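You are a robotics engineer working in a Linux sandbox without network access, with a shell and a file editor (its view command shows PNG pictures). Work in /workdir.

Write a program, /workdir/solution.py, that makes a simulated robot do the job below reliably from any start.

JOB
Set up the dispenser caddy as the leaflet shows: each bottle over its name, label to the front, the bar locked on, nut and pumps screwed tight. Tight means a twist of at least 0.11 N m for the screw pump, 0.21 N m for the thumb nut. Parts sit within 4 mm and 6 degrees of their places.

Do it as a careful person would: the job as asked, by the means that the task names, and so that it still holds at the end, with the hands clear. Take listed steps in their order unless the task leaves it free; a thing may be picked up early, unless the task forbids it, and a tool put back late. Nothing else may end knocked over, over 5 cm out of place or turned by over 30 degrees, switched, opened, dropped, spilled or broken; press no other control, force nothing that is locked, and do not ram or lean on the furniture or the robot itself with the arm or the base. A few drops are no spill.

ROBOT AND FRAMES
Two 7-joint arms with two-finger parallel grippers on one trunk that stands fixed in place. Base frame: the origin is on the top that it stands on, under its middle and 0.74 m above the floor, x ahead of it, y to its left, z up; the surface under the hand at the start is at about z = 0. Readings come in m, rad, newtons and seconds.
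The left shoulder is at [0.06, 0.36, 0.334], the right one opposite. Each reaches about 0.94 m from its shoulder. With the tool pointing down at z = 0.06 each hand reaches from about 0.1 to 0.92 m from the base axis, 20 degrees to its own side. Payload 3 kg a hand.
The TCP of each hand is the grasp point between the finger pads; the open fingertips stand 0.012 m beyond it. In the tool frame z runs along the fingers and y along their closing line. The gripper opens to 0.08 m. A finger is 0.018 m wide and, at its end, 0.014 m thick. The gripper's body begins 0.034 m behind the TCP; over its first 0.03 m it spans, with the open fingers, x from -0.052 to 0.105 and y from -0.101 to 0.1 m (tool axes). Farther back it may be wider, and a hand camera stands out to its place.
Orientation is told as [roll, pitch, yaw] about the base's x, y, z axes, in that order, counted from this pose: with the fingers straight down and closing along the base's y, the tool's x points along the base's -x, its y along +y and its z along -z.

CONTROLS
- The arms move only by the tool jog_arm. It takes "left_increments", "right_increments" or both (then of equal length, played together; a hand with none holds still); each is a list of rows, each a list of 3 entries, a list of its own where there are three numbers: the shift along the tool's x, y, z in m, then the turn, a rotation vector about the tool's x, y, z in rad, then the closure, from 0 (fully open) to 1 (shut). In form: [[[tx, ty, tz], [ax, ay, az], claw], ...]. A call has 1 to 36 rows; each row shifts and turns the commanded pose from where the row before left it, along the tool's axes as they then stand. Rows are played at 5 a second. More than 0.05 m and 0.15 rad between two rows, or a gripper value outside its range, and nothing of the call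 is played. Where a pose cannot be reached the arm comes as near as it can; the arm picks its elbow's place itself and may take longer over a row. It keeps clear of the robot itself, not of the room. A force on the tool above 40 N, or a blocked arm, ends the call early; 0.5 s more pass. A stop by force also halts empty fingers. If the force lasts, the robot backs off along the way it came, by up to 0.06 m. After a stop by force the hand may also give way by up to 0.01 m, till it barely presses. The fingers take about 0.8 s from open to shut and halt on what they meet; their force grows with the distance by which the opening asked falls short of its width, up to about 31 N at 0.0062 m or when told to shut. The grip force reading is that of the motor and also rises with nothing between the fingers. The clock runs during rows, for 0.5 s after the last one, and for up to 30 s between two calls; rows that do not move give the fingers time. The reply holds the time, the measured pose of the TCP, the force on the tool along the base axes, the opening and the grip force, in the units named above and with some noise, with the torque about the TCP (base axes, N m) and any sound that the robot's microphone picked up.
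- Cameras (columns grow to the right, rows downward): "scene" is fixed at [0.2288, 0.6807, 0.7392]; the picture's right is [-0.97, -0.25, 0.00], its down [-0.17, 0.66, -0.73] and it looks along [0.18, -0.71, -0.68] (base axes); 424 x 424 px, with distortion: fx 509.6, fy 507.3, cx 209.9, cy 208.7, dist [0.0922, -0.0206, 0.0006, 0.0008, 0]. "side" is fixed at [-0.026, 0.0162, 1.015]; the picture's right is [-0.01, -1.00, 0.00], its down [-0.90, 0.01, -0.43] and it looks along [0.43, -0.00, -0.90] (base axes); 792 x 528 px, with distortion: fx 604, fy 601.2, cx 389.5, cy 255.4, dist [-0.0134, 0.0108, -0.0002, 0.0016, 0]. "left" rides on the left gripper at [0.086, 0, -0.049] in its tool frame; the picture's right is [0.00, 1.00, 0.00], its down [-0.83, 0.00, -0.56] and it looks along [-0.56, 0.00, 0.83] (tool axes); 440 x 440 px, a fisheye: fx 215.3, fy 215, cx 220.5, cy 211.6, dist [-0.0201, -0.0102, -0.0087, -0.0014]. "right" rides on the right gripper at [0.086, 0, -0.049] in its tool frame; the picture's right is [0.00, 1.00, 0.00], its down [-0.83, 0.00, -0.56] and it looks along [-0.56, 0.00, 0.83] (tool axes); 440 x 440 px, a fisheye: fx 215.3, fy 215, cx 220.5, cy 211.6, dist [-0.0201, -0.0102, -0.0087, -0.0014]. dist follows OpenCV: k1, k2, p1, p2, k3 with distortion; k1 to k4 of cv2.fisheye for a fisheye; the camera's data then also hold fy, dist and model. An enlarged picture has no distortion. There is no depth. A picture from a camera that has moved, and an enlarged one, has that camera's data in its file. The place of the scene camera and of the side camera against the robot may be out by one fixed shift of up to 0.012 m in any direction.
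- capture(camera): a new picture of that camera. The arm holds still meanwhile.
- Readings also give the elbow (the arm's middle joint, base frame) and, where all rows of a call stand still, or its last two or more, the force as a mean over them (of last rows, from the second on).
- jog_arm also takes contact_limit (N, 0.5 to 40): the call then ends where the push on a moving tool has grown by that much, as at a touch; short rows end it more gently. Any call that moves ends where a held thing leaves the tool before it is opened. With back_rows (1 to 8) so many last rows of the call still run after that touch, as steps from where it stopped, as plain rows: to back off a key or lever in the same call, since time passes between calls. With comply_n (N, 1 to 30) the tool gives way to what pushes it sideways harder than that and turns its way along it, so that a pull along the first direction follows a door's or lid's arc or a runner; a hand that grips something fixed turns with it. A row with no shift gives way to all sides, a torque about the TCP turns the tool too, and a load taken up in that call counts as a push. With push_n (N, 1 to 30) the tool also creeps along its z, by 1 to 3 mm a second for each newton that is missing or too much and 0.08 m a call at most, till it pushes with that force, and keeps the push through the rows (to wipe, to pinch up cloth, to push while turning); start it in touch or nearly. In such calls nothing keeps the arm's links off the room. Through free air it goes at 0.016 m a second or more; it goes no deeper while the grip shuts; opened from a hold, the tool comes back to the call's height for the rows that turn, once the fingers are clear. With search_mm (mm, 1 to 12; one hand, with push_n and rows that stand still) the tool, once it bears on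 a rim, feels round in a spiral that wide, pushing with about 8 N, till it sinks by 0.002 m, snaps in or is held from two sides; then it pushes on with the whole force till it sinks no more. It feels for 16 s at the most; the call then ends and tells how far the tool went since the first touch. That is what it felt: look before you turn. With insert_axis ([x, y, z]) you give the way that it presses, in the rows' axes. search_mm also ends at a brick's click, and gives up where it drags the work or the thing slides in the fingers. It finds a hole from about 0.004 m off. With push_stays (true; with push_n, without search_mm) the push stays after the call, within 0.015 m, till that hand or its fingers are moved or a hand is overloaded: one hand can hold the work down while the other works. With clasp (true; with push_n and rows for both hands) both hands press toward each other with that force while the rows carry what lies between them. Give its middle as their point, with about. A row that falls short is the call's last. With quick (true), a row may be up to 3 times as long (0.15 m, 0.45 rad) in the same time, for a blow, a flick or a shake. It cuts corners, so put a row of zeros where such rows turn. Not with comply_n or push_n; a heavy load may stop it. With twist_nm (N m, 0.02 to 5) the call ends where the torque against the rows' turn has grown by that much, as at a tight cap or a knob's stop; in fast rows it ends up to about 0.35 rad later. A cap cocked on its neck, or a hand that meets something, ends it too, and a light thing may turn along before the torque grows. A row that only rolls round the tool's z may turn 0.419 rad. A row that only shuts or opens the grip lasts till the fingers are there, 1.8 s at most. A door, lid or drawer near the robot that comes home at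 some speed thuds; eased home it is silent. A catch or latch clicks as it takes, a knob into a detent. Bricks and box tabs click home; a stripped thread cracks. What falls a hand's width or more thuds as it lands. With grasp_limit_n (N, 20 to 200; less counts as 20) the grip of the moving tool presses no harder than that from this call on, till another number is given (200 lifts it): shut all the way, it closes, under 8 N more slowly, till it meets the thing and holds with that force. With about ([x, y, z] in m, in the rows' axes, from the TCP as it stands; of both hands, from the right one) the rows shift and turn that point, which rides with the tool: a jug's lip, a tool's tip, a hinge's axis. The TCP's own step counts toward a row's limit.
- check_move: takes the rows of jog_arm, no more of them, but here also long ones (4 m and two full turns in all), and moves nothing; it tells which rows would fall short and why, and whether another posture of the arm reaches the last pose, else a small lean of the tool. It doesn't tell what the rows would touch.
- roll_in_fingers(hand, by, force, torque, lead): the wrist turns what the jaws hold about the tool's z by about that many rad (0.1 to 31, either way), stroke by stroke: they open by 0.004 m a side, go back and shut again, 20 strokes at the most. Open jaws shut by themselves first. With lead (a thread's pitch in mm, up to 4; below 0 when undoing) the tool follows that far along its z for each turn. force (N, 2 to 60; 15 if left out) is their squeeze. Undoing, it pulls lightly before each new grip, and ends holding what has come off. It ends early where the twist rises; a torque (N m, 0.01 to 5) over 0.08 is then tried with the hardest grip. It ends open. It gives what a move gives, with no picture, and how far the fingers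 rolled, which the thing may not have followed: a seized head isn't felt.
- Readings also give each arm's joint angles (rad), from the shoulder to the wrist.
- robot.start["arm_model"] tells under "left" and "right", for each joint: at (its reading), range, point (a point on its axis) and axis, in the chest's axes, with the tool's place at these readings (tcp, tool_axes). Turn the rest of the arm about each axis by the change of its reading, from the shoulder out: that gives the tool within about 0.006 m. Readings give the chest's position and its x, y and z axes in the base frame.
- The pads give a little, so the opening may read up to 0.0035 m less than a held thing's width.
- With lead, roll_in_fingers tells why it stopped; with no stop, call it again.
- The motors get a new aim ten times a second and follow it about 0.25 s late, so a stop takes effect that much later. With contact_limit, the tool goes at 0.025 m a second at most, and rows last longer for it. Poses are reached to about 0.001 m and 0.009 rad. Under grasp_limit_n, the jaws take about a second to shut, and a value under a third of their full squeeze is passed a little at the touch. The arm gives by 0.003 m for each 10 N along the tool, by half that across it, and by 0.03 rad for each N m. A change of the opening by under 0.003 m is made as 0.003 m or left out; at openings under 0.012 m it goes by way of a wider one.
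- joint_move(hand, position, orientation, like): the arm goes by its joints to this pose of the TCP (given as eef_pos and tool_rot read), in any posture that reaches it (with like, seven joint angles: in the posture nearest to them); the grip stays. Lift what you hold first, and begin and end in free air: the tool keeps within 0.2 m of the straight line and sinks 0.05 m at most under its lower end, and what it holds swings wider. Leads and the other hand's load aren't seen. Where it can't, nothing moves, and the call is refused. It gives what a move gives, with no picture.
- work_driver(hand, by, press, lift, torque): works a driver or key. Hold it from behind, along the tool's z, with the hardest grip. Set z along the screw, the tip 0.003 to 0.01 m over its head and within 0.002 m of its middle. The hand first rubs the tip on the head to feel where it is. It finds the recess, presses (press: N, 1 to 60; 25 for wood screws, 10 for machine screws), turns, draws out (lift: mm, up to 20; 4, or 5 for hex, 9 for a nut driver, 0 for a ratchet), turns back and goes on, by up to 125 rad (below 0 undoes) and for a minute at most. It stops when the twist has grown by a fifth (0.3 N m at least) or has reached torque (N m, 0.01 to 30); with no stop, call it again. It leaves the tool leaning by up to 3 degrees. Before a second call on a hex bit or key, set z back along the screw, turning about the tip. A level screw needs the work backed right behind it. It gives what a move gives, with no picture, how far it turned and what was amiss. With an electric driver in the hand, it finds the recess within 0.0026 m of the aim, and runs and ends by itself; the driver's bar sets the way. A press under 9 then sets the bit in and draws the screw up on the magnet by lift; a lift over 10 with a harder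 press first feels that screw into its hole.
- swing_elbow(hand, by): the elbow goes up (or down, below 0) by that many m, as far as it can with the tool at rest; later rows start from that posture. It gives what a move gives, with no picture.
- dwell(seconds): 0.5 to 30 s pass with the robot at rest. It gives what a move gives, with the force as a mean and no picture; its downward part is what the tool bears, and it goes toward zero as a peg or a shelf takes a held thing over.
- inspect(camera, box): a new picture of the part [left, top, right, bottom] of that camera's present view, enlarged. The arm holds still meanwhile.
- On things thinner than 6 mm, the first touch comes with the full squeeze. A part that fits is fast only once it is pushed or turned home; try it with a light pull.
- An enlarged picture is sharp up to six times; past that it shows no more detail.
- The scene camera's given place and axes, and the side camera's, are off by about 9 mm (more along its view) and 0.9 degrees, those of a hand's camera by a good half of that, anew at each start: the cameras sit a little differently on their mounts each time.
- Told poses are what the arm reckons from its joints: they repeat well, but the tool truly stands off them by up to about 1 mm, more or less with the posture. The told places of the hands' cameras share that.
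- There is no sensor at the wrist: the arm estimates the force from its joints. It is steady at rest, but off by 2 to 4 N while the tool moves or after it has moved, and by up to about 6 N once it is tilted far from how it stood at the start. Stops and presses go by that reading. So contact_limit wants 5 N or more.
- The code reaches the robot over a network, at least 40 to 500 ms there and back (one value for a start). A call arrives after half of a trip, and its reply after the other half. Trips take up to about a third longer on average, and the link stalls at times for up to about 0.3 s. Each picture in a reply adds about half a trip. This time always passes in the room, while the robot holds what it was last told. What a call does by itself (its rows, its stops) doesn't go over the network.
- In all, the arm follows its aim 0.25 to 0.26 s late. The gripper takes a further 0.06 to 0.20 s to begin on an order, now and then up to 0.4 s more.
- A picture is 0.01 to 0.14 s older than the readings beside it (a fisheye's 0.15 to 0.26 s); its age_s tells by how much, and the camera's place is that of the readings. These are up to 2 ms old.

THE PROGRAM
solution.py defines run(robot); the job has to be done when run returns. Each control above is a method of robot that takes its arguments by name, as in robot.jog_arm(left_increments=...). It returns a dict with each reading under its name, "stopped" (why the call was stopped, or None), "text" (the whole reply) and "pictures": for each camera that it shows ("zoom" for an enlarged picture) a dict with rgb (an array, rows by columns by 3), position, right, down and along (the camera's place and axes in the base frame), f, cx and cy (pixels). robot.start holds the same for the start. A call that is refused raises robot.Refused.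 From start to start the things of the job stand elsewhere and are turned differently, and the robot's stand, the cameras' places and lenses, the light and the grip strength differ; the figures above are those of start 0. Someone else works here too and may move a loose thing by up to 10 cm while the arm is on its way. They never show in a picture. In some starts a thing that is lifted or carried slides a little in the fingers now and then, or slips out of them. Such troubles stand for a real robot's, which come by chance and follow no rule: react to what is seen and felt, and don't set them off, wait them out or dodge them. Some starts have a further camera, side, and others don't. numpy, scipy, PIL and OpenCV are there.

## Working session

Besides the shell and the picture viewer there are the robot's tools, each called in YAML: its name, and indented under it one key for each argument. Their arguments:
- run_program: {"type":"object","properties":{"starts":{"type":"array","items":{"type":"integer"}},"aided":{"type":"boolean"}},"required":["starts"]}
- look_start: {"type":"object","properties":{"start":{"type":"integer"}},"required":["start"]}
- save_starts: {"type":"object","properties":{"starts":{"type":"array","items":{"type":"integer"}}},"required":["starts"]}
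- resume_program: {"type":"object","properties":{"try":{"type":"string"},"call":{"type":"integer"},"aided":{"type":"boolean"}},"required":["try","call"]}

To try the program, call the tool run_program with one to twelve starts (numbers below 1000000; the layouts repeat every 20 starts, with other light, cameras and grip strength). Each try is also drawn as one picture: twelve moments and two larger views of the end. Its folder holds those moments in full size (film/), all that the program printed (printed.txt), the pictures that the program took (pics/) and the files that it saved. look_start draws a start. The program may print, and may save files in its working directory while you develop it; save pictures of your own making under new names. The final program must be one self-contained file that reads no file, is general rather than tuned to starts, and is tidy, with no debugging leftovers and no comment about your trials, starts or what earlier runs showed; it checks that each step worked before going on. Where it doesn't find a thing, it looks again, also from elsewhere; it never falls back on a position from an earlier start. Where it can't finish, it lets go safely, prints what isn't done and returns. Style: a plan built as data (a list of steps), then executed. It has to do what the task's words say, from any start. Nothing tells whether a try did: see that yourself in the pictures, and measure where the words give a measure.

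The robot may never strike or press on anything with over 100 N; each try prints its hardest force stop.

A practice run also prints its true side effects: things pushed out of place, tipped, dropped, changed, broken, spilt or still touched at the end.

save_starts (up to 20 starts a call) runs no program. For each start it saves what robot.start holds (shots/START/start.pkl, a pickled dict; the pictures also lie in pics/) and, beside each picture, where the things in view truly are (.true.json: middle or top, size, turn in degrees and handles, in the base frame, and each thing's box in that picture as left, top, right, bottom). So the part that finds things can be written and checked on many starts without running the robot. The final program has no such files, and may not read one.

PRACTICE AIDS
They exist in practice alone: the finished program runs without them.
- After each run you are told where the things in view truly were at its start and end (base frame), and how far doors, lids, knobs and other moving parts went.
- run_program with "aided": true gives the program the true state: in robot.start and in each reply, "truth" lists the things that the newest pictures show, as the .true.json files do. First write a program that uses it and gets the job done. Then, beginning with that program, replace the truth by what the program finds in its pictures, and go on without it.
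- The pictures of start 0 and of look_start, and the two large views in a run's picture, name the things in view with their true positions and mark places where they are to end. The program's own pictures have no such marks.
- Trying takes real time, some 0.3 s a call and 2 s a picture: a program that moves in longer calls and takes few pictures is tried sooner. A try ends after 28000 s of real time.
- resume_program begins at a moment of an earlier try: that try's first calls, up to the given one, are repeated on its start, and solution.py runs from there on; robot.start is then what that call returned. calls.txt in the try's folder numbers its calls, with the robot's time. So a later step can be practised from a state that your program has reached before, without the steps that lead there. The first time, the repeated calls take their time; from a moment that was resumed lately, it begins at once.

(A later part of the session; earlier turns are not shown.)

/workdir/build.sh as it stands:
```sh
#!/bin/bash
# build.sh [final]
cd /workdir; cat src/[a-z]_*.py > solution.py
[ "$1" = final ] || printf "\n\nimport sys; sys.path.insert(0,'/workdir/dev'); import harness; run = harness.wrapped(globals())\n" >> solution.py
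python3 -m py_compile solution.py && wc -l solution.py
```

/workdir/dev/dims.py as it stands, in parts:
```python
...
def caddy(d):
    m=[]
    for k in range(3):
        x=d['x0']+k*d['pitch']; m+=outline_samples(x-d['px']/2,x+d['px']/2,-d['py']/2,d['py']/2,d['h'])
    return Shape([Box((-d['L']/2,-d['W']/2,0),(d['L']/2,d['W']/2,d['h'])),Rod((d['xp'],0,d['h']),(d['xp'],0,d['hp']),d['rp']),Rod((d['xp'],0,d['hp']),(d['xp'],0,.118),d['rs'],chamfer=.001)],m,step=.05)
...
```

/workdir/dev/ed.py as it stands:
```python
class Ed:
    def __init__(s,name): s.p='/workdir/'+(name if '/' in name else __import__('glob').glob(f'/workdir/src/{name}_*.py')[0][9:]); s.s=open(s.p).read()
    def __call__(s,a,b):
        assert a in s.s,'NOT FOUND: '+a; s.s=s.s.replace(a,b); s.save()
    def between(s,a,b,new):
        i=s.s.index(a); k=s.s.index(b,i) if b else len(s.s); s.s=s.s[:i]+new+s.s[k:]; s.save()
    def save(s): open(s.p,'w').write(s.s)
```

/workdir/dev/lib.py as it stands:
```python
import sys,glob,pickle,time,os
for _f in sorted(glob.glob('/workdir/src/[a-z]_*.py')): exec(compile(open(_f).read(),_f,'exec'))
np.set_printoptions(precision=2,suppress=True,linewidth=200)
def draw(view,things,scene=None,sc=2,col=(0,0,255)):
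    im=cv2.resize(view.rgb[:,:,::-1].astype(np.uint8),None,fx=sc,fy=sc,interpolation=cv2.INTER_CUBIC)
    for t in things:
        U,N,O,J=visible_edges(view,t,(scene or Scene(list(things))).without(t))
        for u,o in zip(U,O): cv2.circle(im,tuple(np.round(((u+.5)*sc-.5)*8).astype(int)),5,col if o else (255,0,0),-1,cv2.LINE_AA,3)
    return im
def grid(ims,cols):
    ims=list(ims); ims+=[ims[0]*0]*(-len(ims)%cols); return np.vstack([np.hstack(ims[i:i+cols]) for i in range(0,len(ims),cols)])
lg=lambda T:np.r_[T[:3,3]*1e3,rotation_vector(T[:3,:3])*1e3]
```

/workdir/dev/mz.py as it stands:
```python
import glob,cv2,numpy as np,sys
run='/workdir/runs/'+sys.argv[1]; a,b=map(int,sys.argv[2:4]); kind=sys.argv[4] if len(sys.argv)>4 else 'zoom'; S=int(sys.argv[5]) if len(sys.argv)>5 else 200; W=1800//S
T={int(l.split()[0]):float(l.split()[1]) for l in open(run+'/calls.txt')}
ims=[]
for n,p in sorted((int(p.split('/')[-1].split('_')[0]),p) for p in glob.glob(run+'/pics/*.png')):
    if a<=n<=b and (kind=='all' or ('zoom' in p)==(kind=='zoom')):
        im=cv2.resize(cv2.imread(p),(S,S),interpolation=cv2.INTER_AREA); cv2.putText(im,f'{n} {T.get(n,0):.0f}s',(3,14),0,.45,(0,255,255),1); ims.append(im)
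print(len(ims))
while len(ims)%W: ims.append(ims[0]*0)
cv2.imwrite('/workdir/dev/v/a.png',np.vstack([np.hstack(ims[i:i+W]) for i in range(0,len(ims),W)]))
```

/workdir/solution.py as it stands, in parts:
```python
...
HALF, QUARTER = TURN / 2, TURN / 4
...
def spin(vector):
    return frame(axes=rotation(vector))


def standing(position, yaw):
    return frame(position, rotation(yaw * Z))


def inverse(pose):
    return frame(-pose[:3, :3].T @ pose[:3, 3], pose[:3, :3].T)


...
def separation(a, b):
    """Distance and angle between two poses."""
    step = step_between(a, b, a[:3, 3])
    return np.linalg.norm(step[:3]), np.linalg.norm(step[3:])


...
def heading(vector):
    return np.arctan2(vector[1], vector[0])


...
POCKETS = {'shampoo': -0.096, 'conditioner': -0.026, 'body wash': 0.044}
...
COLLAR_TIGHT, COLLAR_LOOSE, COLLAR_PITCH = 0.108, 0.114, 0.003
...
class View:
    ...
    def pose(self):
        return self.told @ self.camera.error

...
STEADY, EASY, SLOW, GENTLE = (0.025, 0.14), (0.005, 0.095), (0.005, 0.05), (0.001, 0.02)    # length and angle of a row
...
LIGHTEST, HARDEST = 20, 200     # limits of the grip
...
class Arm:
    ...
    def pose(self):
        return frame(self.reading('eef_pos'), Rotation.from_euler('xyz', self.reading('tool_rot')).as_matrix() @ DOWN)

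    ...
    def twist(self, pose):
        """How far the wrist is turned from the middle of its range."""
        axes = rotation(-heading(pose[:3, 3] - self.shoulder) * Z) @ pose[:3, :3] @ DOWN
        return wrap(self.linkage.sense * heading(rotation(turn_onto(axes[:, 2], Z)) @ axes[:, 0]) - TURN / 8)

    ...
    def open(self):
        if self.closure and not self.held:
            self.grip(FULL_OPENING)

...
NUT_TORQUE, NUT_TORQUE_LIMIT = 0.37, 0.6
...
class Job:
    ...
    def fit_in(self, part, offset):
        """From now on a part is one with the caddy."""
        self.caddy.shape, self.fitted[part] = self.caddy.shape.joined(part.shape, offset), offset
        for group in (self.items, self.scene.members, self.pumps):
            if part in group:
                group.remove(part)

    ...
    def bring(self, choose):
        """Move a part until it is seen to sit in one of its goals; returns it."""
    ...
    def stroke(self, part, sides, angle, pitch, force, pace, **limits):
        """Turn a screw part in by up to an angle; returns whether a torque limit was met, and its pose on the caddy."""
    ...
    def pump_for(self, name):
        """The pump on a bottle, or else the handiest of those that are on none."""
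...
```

```bash
cd /workdir/dev; cat > /tmp/e.py <<'EOF'
from ed import Ed
e, g = Ed('e'), Ed('g')
e('LIGHTEST, HARDEST = 20, 200     # limits of the grip', 'LIGHTEST, FIRM, HARDEST = 20, 30, 200       # limits of the grip')
g('NUT_TORQUE, NUT_TORQUE_LIMIT = 0.37, 0.6\n', 'NUT_TORQUE, NUT_TORQUE_LIMIT, COLLAR_TORQUE = 0.37, 0.6, 0.35\n')
g('''        """Turn a pump in, stroke by stroke, until it is down and stays behind in light fingers."""
        pump, neck, lags = self.bring(lambda: self.pump_for(name)), self.necks[name], 0
        yaw = heading((inverse(self.caddy.pose) @ pump.pose)[:3, 0])
''', '''        """Turn a pump in until it is down, stays behind in light fingers and does not yield to a firm last twist."""
        pump, neck, lags = self.bring(lambda: self.pump_for(name)), self.necks[name], 0
        yaw, sides = heading((inverse(self.caddy.pose) @ pump.pose)[:3, 0]), {-QUARTER: 0, QUARTER: 0.4}
''')
g('''self.stroke(pump, {-QUARTER: 0, QUARTER: 0.4}, angle,''', '''self.stroke(pump, sides, angle,''')
g('''                return self.fit_in(pump, standing((POCKETS[name], 0, COLLAR_TIGHT), heading(offset[:3, 0])))
''', '''                last = self.stroke(pump, sides, 0.4, COLLAR_PITCH, FIRM, EASY, twist_nm=COLLAR_TORQUE)[1]
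                if separation(offset, last)[1] < 0.15:
                    return self.fit_in(pump, standing((POCKETS[name], 0, COLLAR_TIGHT), heading(last[:3, 0])))
''')
EOF
PYTHONPATH=. python3 /tmp/e.py; cd ..; ./build.sh; cd dev; export OMP_NUM_THREADS=1; SG=1 timeout 400 python3 sim.py 13 5 8 9 18 2>&1 | cut -c1-250; cd ..; ./build.sh final; cp solution.py dev/final_v4.py; rm -rf dev/src_ctx17; cp -r src dev/src_ctx17; awk 'length>121' solution.py | wc -l; diff dev/final_v3.py solution.py
```

```text
2347 solution.py
13 TROUBLE screw a pump tight on the: the pump of the shampoo does not come tight 18s calls 368 wall 0.14 sham:l30>cadd30 cond:r30>cadd30 body:r15>cadd15 bar:r15>cadd15 nut:r15>cadd15rrrrrrrrrrrrrrr pump:r0>cadd0rrrrrrrrrrrrrrr
5 TROUBLE screw a pump tight on the: the pump of the shampoo does not come tight 23s calls 367 wall 0.18 sham:l0>cadd0 cond:l30>cadd30 body:l0>cadd0 bar:l15>cadd15 nut:l0>cadd0lllllllllllllll pump:l0>cadd0lllllllllllllll
8 TROUBLE screw a pump tight on the: the pump of the shampoo does not come tight 19s calls 380 wall 0.22 sham:l15>cadd15 cond:l15>cadd15 body:l0>cadd0 bar:l0>cadd0 nut:r30>cadd30rrrrrrrrrrrrrrr pump:r0>cadd0rrrrrrrrrrrrrrr
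9 TROUBLE screw a pump tight on the: the pump of the shampoo does not come tight 17s calls 379 wall 0.12 sham:l30>cadd30 cond:r15>cadd15 body:r15>cadd15 bar:r15>cadd15 nut:l15>cadd15lllllllllllllll pump:r15>cadd15rrrrrrrrrrrrrrr
18 TROUBLE screw a pump tight on the: the pump of the shampoo does not come tight 19s calls 384 wall 0.06 sham:l0>cadd0 cond:r15>cadd15 body:l0>cadd0 bar:l0>cadd0 nut:r15>cadd15rrrrrrrrrrrrrrr pump:r0>cadd0rrrrrrrrrrlllll
2344 solution.py
0
1097c1097
< LIGHTEST, HARDEST = 20, 200     # limits of the grip
---
> LIGHTEST, FIRM, HARDEST = 20, 30, 200       # limits of the grip
1754c1754
< NUT_TORQUE, NUT_TORQUE_LIMIT = 0.37, 0.6
---
> NUT_TORQUE, NUT_TORQUE_LIMIT, COLLAR_TORQUE = 0.37, 0.6, 0.35
2226c2226
<         """Turn a pump in, stroke by stroke, until it is down and stays behind in light fingers."""
---
>         """Turn a pump in until it is down, stays behind in light fingers and does not yield to a firm last twist."""
2228c2228
<         yaw = heading((inverse(self.caddy.pose) @ pump.pose)[:3, 0])
---
>         yaw, sides = heading((inverse(self.caddy.pose) @ pump.pose)[:3, 0]), {-QUARTER: 0, QUARTER: 0.4}
2234c2234
<             offset = self.stroke(pump, {-QUARTER: 0, QUARTER: 0.4}, angle, COLLAR_PITCH, LIGHTEST, STEADY)[1]
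---
>             offset = self.stroke(pump, sides, angle, COLLAR_PITCH, LIGHTEST, STEADY)[1]
2238c2238,2240
<                 return self.fit_in(pump, standing((POCKETS[name], 0, COLLAR_TIGHT), heading(offset[:3, 0])))
---
>                 last = self.stroke(pump, sides, 0.4, COLLAR_PITCH, FIRM, EASY, twist_nm=COLLAR_TORQUE)[1]
>                 if separation(offset, last)[1] < 0.15:
>                     return self.fit_in(pump, standing((POCKETS[name], 0, COLLAR_TIGHT), heading(last[:3, 0])))
```

```bash
cd /workdir/dev; cp final_v3.py ../solution.py; grep -n -E "stroke|turned|watch|twist" sim.py
```

```text
22:        r[f'{side}_gripper_width']=w; r['stopped']='torque' if 'twist_nm' in k and s.job.nut.goals[0].turned>37.9 else None; return r
44:    def watch(j,part,view):
46:        if part.name=='pump' and part.goals[0].turned>12.7: o=o@spin(.5*Z)
48:    def plan_stroke(j,*a):
49:        r=Job.plan_stroke(j,*a); j.log[-1]+=r[0].side[0]; return r
```

```bash
cd /workdir/dev; sed -n 40,50p sim.py; python3 - <<'EOF'
s=open('sim.py').read()
s=s.replace("if part.name=='pump' and part.goals[0].turned>12.7: o=o@spin(.5*Z)","if part.name=='pump' and part.goals[0].turned>12.62: o=standing(o[:3,3],part.goals[0].first_yaw-12.62); part.pose=j.caddy.pose@o")
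open('sim.py','w').write(s)
EOF
cd ..; ./build.sh; cd dev; export OMP_NUM_THREADS=1; SG=1 timeout 400 python3 sim.py 13 5 8 9 18 17 2>&1 | cut -c1-250; cd ..; ./build.sh final; cmp solution.py dev/final_v4.py && echo same
```

```text
    def refit(j,*a,**k): pass
    def approach(j,arm,part,grasp):
        j.rig.robot.target=part.width(grasp); return Job.approach(j,arm,part,grasp)
    def check_all(j): j.views_of(j.caddy,2,j.arms); j.leave()
    def watch(j,part,view):
        part.pose[2,3]=max(part.pose[2,3],.108 if part.name=='pump' else .104); o=inverse(j.caddy.pose)@part.pose
        if part.name=='pump' and part.goals[0].turned>12.7: o=o@spin(.5*Z)
        return o
    def plan_stroke(j,*a):
        r=Job.plan_stroke(j,*a); j.log[-1]+=r[0].side[0]; return r
    def plan_pick(j,part,f=1):
2347 solution.py
13 OK 26s calls 431 wall 0.14 sham:l30>cadd30 cond:r30>cadd30 body:r15>cadd15 bar:r15>cadd15 nut:r15>cadd15rrrrrrrrrrrrrrr pump:r0>cadd0rrrrrr pump:r0>cadd0rrrrrr pump:r0>cadd0rrrrrr
5 OK 32s calls 438 wall 0.10 sham:l0>cadd0 cond:l30>cadd30 body:l0>cadd0 bar:l15>cadd15 nut:l0>cadd0lllllllllllllll pump:l0>cadd0llllll pump:l0>cadd0llllll pump:r45>cadd45rlllll
8 OK 31s calls 461 wall 0.07 sham:l15>cadd15 cond:l15>cadd15 body:l0>cadd0 bar:l0>cadd0 nut:r30>cadd30rrrrrrrrrrrrrrr pump:r0>cadd0rrrrrr pump:r0>cadd0rrrrrr pump:r45>pump45 pump:r0>cadd0rrrrrr
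9 OK 22s calls 440 wall 0.12 sham:l30>cadd30 cond:r15>cadd15 body:r15>cadd15 bar:r15>cadd15 nut:l15>cadd15lllllllllllllll pump:r15>cadd15rrrrrr pump:r15>cadd15rrrrrr pump:r15>cadd15rrrrrr
18 OK 22s calls 443 wall 0.06 sham:l0>cadd0 cond:r15>cadd15 body:l0>cadd0 bar:l0>cadd0 nut:r15>cadd15rrrrrrrrrrrrrrr pump:r0>cadd0rrrrrr pump:r0>cadd0rrrrrr pump:r0>cadd0rrrrrr
17 OK 31s calls 466 wall 0.05 sham:l45>TABLE45 sham:l0>cadd0 cond:l45>cadd45 body:l15>cadd15 bar:l15>cadd15 nut:l15>cadd15lllllllllllllll pump:r15>cadd15rlllll pump:l0>cadd0llllll pump:r45>cadd45rlllll
2344 solution.py
same
```

```bash
cd /workdir; cmp solution.py dev/final_v4.py && echo same
```

```text
same
```

run_program:
  starts: [227,228,229,230,231,232,233,234,235,236,237,238]
  aided: false

```text
start 227: the program ran to its end; ended at 2287 s after 1479 calls; force stops 0; side effects: none; picture: runs/065_start227/film.png
truly, at the start (base frame, m): dispenser caddy middle [0.34, -0.054, 0.059], turned -82.0 degrees; shampoo bottle middle [0.271, 0.279, 0.056], turned -65.0 degrees; conditioner bottle middle [0.122, 0.123, 0.056], turned -106.0 degrees; body wash bottle middle [0.215, 0.12, 0.056], turned 3.0 degrees; locking bar middle [0.133, -0.106, 0.015], turned -118.0 degrees; screw pump middle [0.256, -0.292, 0.076], turned -98.0 degrees; screw pump middle [0.256, -0.357, 0.076], turned -90.0 degrees; screw pump middle [0.24, -0.51, 0.011], turned -125.0 degrees; thumb nut middle [0.241, -0.218, 0.011], turned -72.0 degrees; leaflet middle [0.529, -0.035, 0.133], turned -94.0 degrees; pump stand middle [0.265, -0.357, 0.047], turned -90.0 degrees
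truly, at the end (base frame, m): dispenser caddy middle [0.341, -0.055, 0.059], turned -82.0 degrees; shampoo bottle middle [0.327, 0.04, 0.064], turned -81.0 degrees; conditioner bottle middle [0.337, -0.029, 0.064], turned -83.0 degrees; body wash bottle middle [0.348, -0.098, 0.064], turned -82.0 degrees; locking bar middle [0.342, -0.058, 0.101], turned -82.0 degrees; screw pump middle [0.318, 0.038, 0.09], turned -78.0 degrees; screw pump middle [0.328, -0.031, 0.09], turned -81.0 degrees; screw pump middle [0.339, -0.1, 0.09], turned -80.0 degrees; thumb nut middle [0.358, -0.166, 0.115], turned -139.0 degrees
done: find the things on the table
done: stand the shampoo over its name, label to the front
done: stand the conditioner over its name, label to the front
trouble: the body wash bottle has slipped
done: stand the body wash over its name, label to the front
trouble: the bar has slipped
trouble: the bar has slipped
done: lay the bar over the necks and the stud
done: screw the nut tight
done: screw a pump tight on the shampoo
done: screw a pump tight on the conditioner
done: screw a pump tight on the body wash
done: check the finished caddy

start 228: the program ran to its end; ended at 2145 s after 1296 calls; force stops 0; side effects: none; picture: runs/065_start228/film.png
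truly, at the start (base frame, m): dispenser caddy middle [0.37, -0.026, 0.059], turned 83.0 degrees; shampoo bottle middle [0.364, 0.305, 0.056], turned 79.0 degrees; conditioner bottle middle [0.308, 0.223, 0.056], turned -101.0 degrees; body wash bottle middle [0.389, 0.176, 0.056], turned 96.0 degrees; locking bar middle [0.211, -0.035, 0.015], turned -79.0 degrees; screw pump middle [0.506, -0.262, 0.076], turned -117.0 degrees; screw pump middle [0.484, -0.324, 0.076], turned -109.0 degrees; screw pump middle [0.354, -0.438, 0.011], turned 20.0 degrees; thumb nut middle [0.258, -0.262, 0.011], turned 44.0 degrees; pump stand middle [0.493, -0.327, 0.047], turned -109.0 degrees; leaflet middle [0.599, 0.126, 0.133], turned -98.0 degrees
truly, at the end (base frame, m): dispenser caddy middle [0.369, -0.027, 0.059], turned 83.0 degrees; shampoo bottle middle [0.357, -0.122, 0.064], turned 85.0 degrees; conditioner bottle middle [0.366, -0.052, 0.064], turned 83.0 degrees; body wash bottle middle [0.375, 0.017, 0.064], turned 81.0 degrees; locking bar middle [0.37, -0.024, 0.101], turned 82.0 degrees; screw pump middle [0.366, -0.122, 0.09], turned 88.0 degrees; screw pump middle [0.376, -0.053, 0.09], turned 87.0 degrees; screw pump middle [0.384, 0.016, 0.09], turned 85.0 degrees; thumb nut middle [0.384, 0.084, 0.115], turned -13.0 degrees
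done: find the things on the table
done: stand the shampoo over its name, label to the front
done: stand the conditioner over its name, label to the front
done: stand the body wash over its name, label to the front
done: lay the bar over the necks and the stud
done: screw the nut tight
done: screw a pump tight on the shampoo
done: screw a pump tight on the conditioner
done: screw a pump tight on the body wash
done: check the finished caddy

start 229: the program ran to its end; ended at 2259 s after 1345 calls; force stops 0; side effects: none; picture: runs/065_start229/film.png
truly, at the start (base frame, m): dispenser caddy middle [0.37, -0.022, 0.059], turned -118.0 degrees; shampoo bottle middle [0.315, 0.293, 0.056], turned -78.0 degrees; conditioner bottle middle [0.181, 0.167, 0.056], turned -40.0 degrees; body wash bottle middle [0.271, 0.195, 0.056], turned -110.0 degrees; locking bar middle [0.171, -0.071, 0.015], turned -61.0 degrees; screw pump middle [0.351, -0.266, 0.076], turned -75.0 degrees; screw pump middle [0.376, -0.326, 0.076], turned -67.0 degrees; screw pump middle [0.402, -0.386, 0.076], turned -59.0 degrees; thumb nut middle [0.161, -0.229, 0.011], turned -112.0 degrees; leaflet middle [0.601, 0.023, 0.133], turned -92.0 degrees; pump stand middle [0.385, -0.323, 0.047], turned -67.0 degrees
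truly, at the end (base frame, m): dispenser caddy middle [0.369, -0.022, 0.059], turned -118.0 degrees; shampoo bottle middle [0.414, 0.063, 0.064], turned -119.0 degrees; conditioner bottle middle [0.381, 0.001, 0.064], turned -119.0 degrees; body wash bottle middle [0.347, -0.061, 0.064], turned -119.0 degrees; locking bar middle [0.367, -0.024, 0.101], turned -118.0 degrees; screw pump middle [0.339, -0.057, 0.09], turned -116.0 degrees; screw pump middle [0.405, 0.067, 0.09], turned -117.0 degrees; screw pump middle [0.372, 0.005, 0.09], turned -115.0 degrees; thumb nut middle [0.316, -0.121, 0.115], turned -119.0 degrees
done: find the things on the table
done: stand the shampoo over its name, label to the front
done: stand the conditioner over its name, label to the front
done: stand the body wash over its name, label to the front
done: lay the bar over the necks and the stud
trouble: the left arm cannot get there
done: screw the nut tight
done: screw a pump tight on the shampoo
done: screw a pump tight on the conditioner
done: screw a pump tight on the body wash
done: check the finished caddy

start 230: the program ran to its end; ended at 2193 s after 1417 calls; force stops 0; side effects: none; picture: runs/065_start230/film.png
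truly, at the start (base frame, m): dispenser caddy middle [0.362, 0.131, 0.059], turned 121.0 degrees; shampoo bottle middle [0.247, 0.591, 0.056], turned 124.0 degrees; conditioner bottle middle [0.246, 0.361, 0.056], turned -87.0 degrees; body wash bottle middle [0.408, 0.308, 0.056], turned -174.0 degrees; locking bar middle [0.166, 0.164, 0.015], turned -77.0 degrees; screw pump middle [0.317, -0.083, 0.076], turned -77.0 degrees; screw pump middle [0.34, -0.144, 0.076], turned -69.0 degrees; screw pump middle [0.388, -0.263, 0.011], turned 66.0 degrees; thumb nut middle [0.213, -0.015, 0.011], turned -70.0 degrees; leaflet middle [0.587, 0.228, 0.133], turned -87.0 degrees
truly, at the end (base frame, m): dispenser caddy middle [0.362, 0.132, 0.059], turned 120.0 degrees; shampoo bottle middle [0.41, 0.049, 0.064], turned 122.0 degrees; conditioner bottle middle [0.375, 0.109, 0.064], turned 121.0 degrees; body wash bottle middle [0.339, 0.169, 0.064], turned 120.0 degrees; locking bar middle [0.36, 0.134, 0.101], turned 120.0 degrees; screw pump middle [0.418, 0.054, 0.09], turned 125.0 degrees; screw pump middle [0.382, 0.114, 0.09], turned 125.0 degrees; screw pump middle [0.347, 0.174, 0.09], turned 124.0 degrees; thumb nut middle [0.305, 0.228, 0.115], turned -120.0 degrees
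done: find the things on the table
done: stand the shampoo over its name, label to the front
done: stand the conditioner over its name, label to the front
done: stand the body wash over its name, label to the front
done: lay the bar over the necks and the stud
done: screw the nut tight
done: screw a pump tight on the shampoo
done: screw a pump tight on the conditioner
done: screw a pump tight on the body wash
done: check the finished caddy

start 231: the program ran to its end; ended at 2119 s after 1344 calls; force stops 0; side effects: none; picture: runs/065_start231/film.png
truly, at the start (base frame, m): dispenser caddy middle [0.341, 0.027, 0.059], turned -114.0 degrees; shampoo bottle middle [0.313, 0.393, 0.056], turned -54.0 degrees; conditioner bottle middle [0.123, 0.192, 0.056], turned -107.0 degrees; body wash bottle middle [0.296, 0.247, 0.056], turned -119.0 degrees; locking bar middle [0.212, 0.047, 0.015], turned -94.0 degrees; screw pump middle [0.323, -0.165, 0.076], turned -84.0 degrees; screw pump middle [0.339, -0.228, 0.076], turned -76.0 degrees; screw pump middle [0.38, -0.366, 0.011], turned 53.0 degrees; thumb nut middle [0.169, -0.226, 0.011], turned -57.0 degrees; leaflet middle [0.583, 0.031, 0.133], turned -84.0 degrees; pump stand middle [0.348, -0.226, 0.047], turned -76.0 degrees
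truly, at the end (base frame, m): dispenser caddy middle [0.34, 0.03, 0.059], turned -115.0 degrees; shampoo bottle middle [0.381, 0.117, 0.064], turned -115.0 degrees; conditioner bottle middle [0.351, 0.054, 0.064], turned -116.0 degrees; body wash bottle middle [0.321, -0.01, 0.064], turned -115.0 degrees; locking bar middle [0.339, 0.028, 0.101], turned -115.0 degrees; screw pump middle [0.343, 0.057, 0.09], turned -112.0 degrees; screw pump middle [0.373, 0.12, 0.09], turned -112.0 degrees; screw pump middle [0.313, -0.006, 0.09], turned -114.0 degrees; thumb nut middle [0.292, -0.071, 0.115], turned -71.0 degrees
done: find the things on the table
trouble: the shampoo bottle has slipped
done: stand the conditioner over its name, label to the front
done: stand the body wash over its name, label to the front
done: stand the shampoo over its name, label to the front
done: lay the bar over the necks and the stud
done: screw the nut tight
done: screw a pump tight on the shampoo
done: screw a pump tight on the conditioner
done: screw a pump tight on the body wash
done: check the finished caddy

start 232: the program ran to its end; ended at 1963 s after 1263 calls; force stops 0; side effects: none; picture: runs/065_start232/film.png
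truly, at the start (base frame, m): dispenser caddy middle [0.417, 0.049, 0.059], turned 69.0 degrees; shampoo bottle middle [0.387, 0.375, 0.056], turned -67.0 degrees; conditioner bottle middle [0.272, 0.252, 0.056], turned -115.0 degrees; body wash bottle middle [0.352, 0.302, 0.056], turned -96.0 degrees; locking bar middle [0.253, 0.057, 0.015], turned -104.0 degrees; screw pump middle [0.432, -0.201, 0.076], turned -106.0 degrees; screw pump middle [0.423, -0.265, 0.076], turned -98.0 degrees; screw pump middle [0.414, -0.33, 0.076], turned -90.0 degrees; thumb nut middle [0.179, -0.112, 0.011], turned -113.0 degrees; leaflet middle [0.625, -0.007, 0.133], turned -93.0 degrees; pump stand middle [0.432, -0.267, 0.047], turned -98.0 degrees; bar rest middle [0.252, 0.052, 0.006], turned -104.0 degrees
truly, at the end (base frame, m): dispenser caddy middle [0.417, 0.05, 0.059], turned 70.0 degrees; shampoo bottle middle [0.384, -0.04, 0.064], turned 69.0 degrees; conditioner bottle middle [0.408, 0.026, 0.064], turned 70.0 degrees; body wash bottle middle [0.431, 0.092, 0.064], turned 72.0 degrees; locking bar middle [0.417, 0.054, 0.101], turned 71.0 degrees; screw pump middle [0.417, 0.023, 0.09], turned 73.0 degrees; screw pump middle [0.393, -0.043, 0.09], turned 73.0 degrees; screw pump middle [0.44, 0.089, 0.09], turned 75.0 degrees; thumb nut middle [0.454, 0.156, 0.115], turned -38.0 degrees
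done: find the things on the table
done: stand the shampoo over its name, label to the front
done: stand the conditioner over its name, label to the front
done: stand the body wash over its name, label to the front
done: lay the bar over the necks and the stud
done: screw the nut tight
done: screw a pump tight on the shampoo
done: screw a pump tight on the conditioner
done: screw a pump tight on the body wash
done: check the finished caddy

start 233: the program ran to its end; ended at 1922 s after 1272 calls; force stops 0; side effects: none; picture: runs/065_start233/film.png
truly, at the start (base frame, m): dispenser caddy middle [0.4, 0.004, 0.059], turned -120.0 degrees; shampoo bottle middle [0.317, 0.402, 0.056], turned -1.0 degrees; conditioner bottle middle [0.214, 0.265, 0.056], turned -105.0 degrees; body wash bottle middle [0.288, 0.292, 0.056], turned -12.0 degrees; locking bar middle [0.227, 0.097, 0.015], turned -101.0 degrees; screw pump middle [0.494, -0.188, 0.076], turned -99.0 degrees; screw pump middle [0.492, -0.254, 0.076], turned -91.0 degrees; screw pump middle [0.491, -0.319, 0.076], turned -83.0 degrees; thumb nut middle [0.304, -0.215, 0.011], turned -64.0 degrees; pump stand middle [0.501, -0.254, 0.047], turned -91.0 degrees; leaflet middle [0.619, 0.115, 0.133], turned -88.0 degrees
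truly, at the end (base frame, m): dispenser caddy middle [0.4, 0.003, 0.059], turned -119.0 degrees; shampoo bottle middle [0.446, 0.087, 0.064], turned -119.0 degrees; conditioner bottle middle [0.412, 0.026, 0.064], turned -118.0 degrees; body wash bottle middle [0.379, -0.036, 0.064], turned -118.0 degrees; locking bar middle [0.399, 0.0, 0.101], turned -119.0 degrees; screw pump middle [0.404, 0.028, 0.09], turned -105.0 degrees; screw pump middle [0.438, 0.091, 0.09], turned -116.0 degrees; screw pump middle [0.371, -0.032, 0.09], turned -114.0 degrees; thumb nut middle [0.347, -0.095, 0.115], turned -11.0 degrees
done: find the things on the table
done: stand the shampoo over its name, label to the front
done: stand the conditioner over its name, label to the front
done: stand the body wash over its name, label to the front
done: lay the bar over the necks and the stud
done: screw the nut tight
done: screw a pump tight on the shampoo
done: screw a pump tight on the conditioner
done: screw a pump tight on the body wash
done: check the finished caddy

start 234: the program ran to its end; ended at 2950 s after 1660 calls; force stops 0; side effects: none; picture: runs/065_start234/film.png
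truly, at the start (base frame, m): dispenser caddy middle [0.385, 0.04, 0.059], turned -87.0 degrees; shampoo bottle middle [0.404, 0.334, 0.056], turned 159.0 degrees; conditioner bottle middle [0.312, 0.24, 0.056], turned -94.0 degrees; body wash bottle middle [0.461, 0.234, 0.056], turned 137.0 degrees; locking bar middle [0.246, 0.017, 0.015], turned -105.0 degrees; screw pump middle [0.389, -0.214, 0.076], turned -86.0 degrees; screw pump middle [0.403, -0.278, 0.076], turned -78.0 degrees; screw pump middle [0.443, -0.376, 0.013], turned 108.0 degrees; thumb nut middle [0.261, -0.147, 0.011], turned -90.0 degrees; leaflet middle [0.627, 0.096, 0.133], turned -85.0 degrees; pump stand middle [0.412, -0.276, 0.047], turned -78.0 degrees; bar rest middle [0.244, 0.011, 0.006], turned -105.0 degrees
truly, at the end (base frame, m): dispenser caddy middle [0.386, 0.04, 0.059], turned -87.0 degrees; shampoo bottle middle [0.38, 0.135, 0.064], turned -88.0 degrees; conditioner bottle middle [0.384, 0.066, 0.064], turned -88.0 degrees; body wash bottle middle [0.388, -0.004, 0.064], turned -87.0 degrees; locking bar middle [0.387, 0.036, 0.101], turned -87.0 degrees; screw pump middle [0.371, 0.134, 0.09], turned -84.0 degrees; screw pump middle [0.375, 0.065, 0.09], turned -85.0 degrees; screw pump middle [0.379, -0.005, 0.09], turned -83.0 degrees; thumb nut middle [0.392, -0.072, 0.115], turned -40.0 degrees
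done: find the things on the table
done: stand the shampoo over its name, label to the front
trouble: the conditioner bottle has slipped
trouble: the body wash bottle has slipped
done: stand the conditioner over its name, label to the front
done: stand the body wash over its name, label to the front
done: lay the bar over the necks and the stud
done: screw the nut tight
done: screw a pump tight on the shampoo
done: screw a pump tight on the conditioner
done: screw a pump tight on the body wash
done: check the finished caddy

start 235: the program ran to its end; ended at 2233 s after 1267 calls; force stops 0; side effects: none; picture: runs/065_start235/film.png
truly, at the start (base frame, m): dispenser caddy middle [0.376, 0.05, 0.059], turned -89.0 degrees; shampoo bottle middle [0.299, 0.354, 0.056], turned -105.0 degrees; conditioner bottle middle [0.291, 0.257, 0.056], turned -93.0 degrees; body wash bottle middle [0.487, 0.192, 0.056], turned 174.0 degrees; locking bar middle [0.21, 0.017, 0.015], turned -85.0 degrees; screw pump middle [0.407, -0.213, 0.076], turned -88.0 degrees; screw pump middle [0.418, -0.278, 0.076], turned -80.0 degrees; screw pump middle [0.43, -0.397, 0.011], turned 43.0 degrees; thumb nut middle [0.298, -0.22, 0.011], turned 152.0 degrees; leaflet middle [0.652, 0.092, 0.133], turned -91.0 degrees; pump stand middle [0.427, -0.276, 0.047], turned -80.0 degrees
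truly, at the end (base frame, m): dispenser caddy middle [0.375, 0.048, 0.059], turned -89.0 degrees; shampoo bottle middle [0.374, 0.144, 0.064], turned -91.0 degrees; conditioner bottle middle [0.374, 0.074, 0.064], turned -89.0 degrees; body wash bottle middle [0.375, 0.004, 0.064], turned -91.0 degrees; locking bar middle [0.375, 0.044, 0.101], turned -89.0 degrees; screw pump middle [0.365, 0.073, 0.09], turned -84.0 degrees; screw pump middle [0.364, 0.144, 0.09], turned -88.0 degrees; screw pump middle [0.366, 0.004, 0.09], turned -90.0 degrees; thumb nut middle [0.376, -0.064, 0.115], turned -11.0 degrees
done: find the things on the table
done: stand the shampoo over its name, label to the front
done: stand the conditioner over its name, label to the front
done: stand the body wash over its name, label to the front
done: lay the bar over the necks and the stud
done: screw the nut tight
done: screw a pump tight on the shampoo
done: screw a pump tight on the conditioner
done: screw a pump tight on the body wash
done: check the finished caddy

start 236: the program ran to its end; ended at 2203 s after 1446 calls; force stops 0; side effects: none; picture: runs/065_start236/film.png
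truly, at the start (base frame, m): dispenser caddy middle [0.376, 0.046, 0.059], turned 98.0 degrees; shampoo bottle middle [0.266, 0.395, 0.056], turned 161.0 degrees; conditioner bottle middle [0.324, 0.276, 0.056], turned -44.0 degrees; body wash bottle middle [0.446, 0.233, 0.056], turned -85.0 degrees; locking bar middle [0.226, 0.115, 0.015], turned -81.0 degrees; screw pump middle [0.374, -0.222, 0.076], turned -71.0 degrees; screw pump middle [0.404, -0.28, 0.076], turned -63.0 degrees; screw pump middle [0.472, -0.403, 0.011], turned -77.0 degrees; thumb nut middle [0.268, -0.119, 0.011], turned -107.0 degrees; pump stand middle [0.412, -0.275, 0.047], turned -63.0 degrees; leaflet middle [0.597, 0.093, 0.133], turned -86.0 degrees
truly, at the end (base frame, m): dispenser caddy middle [0.376, 0.046, 0.059], turned 98.0 degrees; shampoo bottle middle [0.39, -0.05, 0.064], turned 99.0 degrees; conditioner bottle middle [0.38, 0.02, 0.064], turned 98.0 degrees; body wash bottle middle [0.37, 0.089, 0.064], turned 97.0 degrees; locking bar middle [0.376, 0.049, 0.101], turned 98.0 degrees; screw pump middle [0.389, 0.022, 0.09], turned 101.0 degrees; screw pump middle [0.398, -0.048, 0.09], turned 102.0 degrees; screw pump middle [0.378, 0.091, 0.09], turned 100.0 degrees; thumb nut middle [0.36, 0.157, 0.115], turned 179.0 degrees
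done: find the things on the table
done: stand the shampoo over its name, label to the front
done: stand the conditioner over its name, label to the front
done: stand the body wash over its name, label to the front
trouble: the fingers did not close on the bar
done: lay the bar over the necks and the stud
done: screw the nut tight
done: screw a pump tight on the shampoo
done: screw a pump tight on the conditioner
done: screw a pump tight on the body wash
done: check the finished caddy

start 237: the program ran to its end; ended at 2007 s after 1333 calls; force stops 0; side effects: none; picture: runs/065_start237/film.png
truly, at the start (base frame, m): dispenser caddy middle [0.393, 0.112, 0.059], turned -109.0 degrees; shampoo bottle middle [0.226, 0.433, 0.056], turned 112.0 degrees; conditioner bottle middle [0.219, 0.324, 0.056], turned -34.0 degrees; body wash bottle middle [0.38, 0.308, 0.056], turned -57.0 degrees; locking bar middle [0.216, 0.104, 0.015], turned -87.0 degrees; screw pump middle [0.395, -0.114, 0.075], turned 164.0 degrees; screw pump middle [0.367, -0.218, 0.076], turned -99.0 degrees; screw pump middle [0.351, -0.34, 0.011], turned 14.0 degrees; thumb nut middle [0.267, -0.09, 0.011], turned 177.0 degrees; leaflet middle [0.634, 0.07, 0.133], turned -84.0 degrees; pump stand middle [0.376, -0.219, 0.047], turned -99.0 degrees
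truly, at the end (base frame, m): dispenser caddy middle [0.393, 0.113, 0.059], turned -110.0 degrees; shampoo bottle middle [0.425, 0.204, 0.064], turned -111.0 degrees; conditioner bottle middle [0.402, 0.138, 0.064], turned -111.0 degrees; body wash bottle middle [0.378, 0.072, 0.064], turned -110.0 degrees; locking bar middle [0.392, 0.11, 0.101], turned -110.0 degrees; screw pump middle [0.393, 0.141, 0.09], turned -109.0 degrees; screw pump middle [0.417, 0.208, 0.09], turned -114.0 degrees; screw pump middle [0.37, 0.075, 0.09], turned -110.0 degrees; thumb nut middle [0.355, 0.008, 0.115], turned -161.0 degrees
done: find the things on the table
done: stand the shampoo over its name, label to the front
done: stand the conditioner over its name, label to the front
done: stand the body wash over its name, label to the front
done: lay the bar over the necks and the stud
done: screw the nut tight
done: screw a pump tight on the shampoo
done: screw a pump tight on the conditioner
done: screw a pump tight on the body wash
done: check the finished caddy

start 238: the program ran to its end; ended at 3147 s after 1661 calls; force stops 0; side effects: none; picture: runs/065_start238/film.png
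truly, at the start (base frame, m): dispenser caddy middle [0.419, 0.016, 0.059], turned -105.0 degrees; shampoo bottle middle [0.432, 0.36, 0.056], turned -91.0 degrees; conditioner bottle middle [0.255, 0.238, 0.056], turned -69.0 degrees; body wash bottle middle [0.442, 0.254, 0.056], turned 14.0 degrees; locking bar middle [0.234, 0.008, 0.015], turned -82.0 degrees; screw pump middle [0.412, -0.209, 0.076], turned -75.0 degrees; screw pump middle [0.438, -0.269, 0.076], turned -67.0 degrees; screw pump middle [0.464, -0.329, 0.076], turned -59.0 degrees; thumb nut middle [0.298, -0.212, 0.011], turned -126.0 degrees; leaflet middle [0.622, 0.185, 0.133], turned -86.0 degrees; pump stand middle [0.446, -0.266, 0.047], turned -67.0 degrees
truly, at the end (base frame, m): dispenser caddy middle [0.344, 0.016, 0.059], turned -107.0 degrees; shampoo bottle middle [0.372, 0.108, 0.064], turned -108.0 degrees; conditioner bottle middle [0.352, 0.041, 0.064], turned -108.0 degrees; body wash bottle middle [0.332, -0.026, 0.064], turned -107.0 degrees; locking bar middle [0.343, 0.013, 0.101], turned -107.0 degrees; screw pump middle [0.343, 0.043, 0.09], turned -105.0 degrees; screw pump middle [0.323, -0.024, 0.09], turned -102.0 degrees; screw pump middle [0.363, 0.11, 0.09], turned -105.0 degrees; thumb nut middle [0.312, -0.091, 0.115], turned -53.0 degrees
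done: find the things on the table
done: stand the shampoo over its name, label to the front
done: stand the conditioner over its name, label to the front
trouble: the body wash bottle has slipped
trouble: the body wash bottle has slipped
done: stand the body wash over its name, label to the front
trouble: the fingers did not close on the bar
trouble: the bar has slipped
done: lay the bar over the necks and the stud
trouble: a finger of the right hand is caught
done: screw the nut tight
done: screw a pump tight on the shampoo
done: screw a pump tight on the conditioner
done: screw a pump tight on the body wash
done: check the finished caddy
```

```bash
cd /workdir; cd dev; python3 mz.py 065_start233 900 1180 zoom 300
```

```text
30
```

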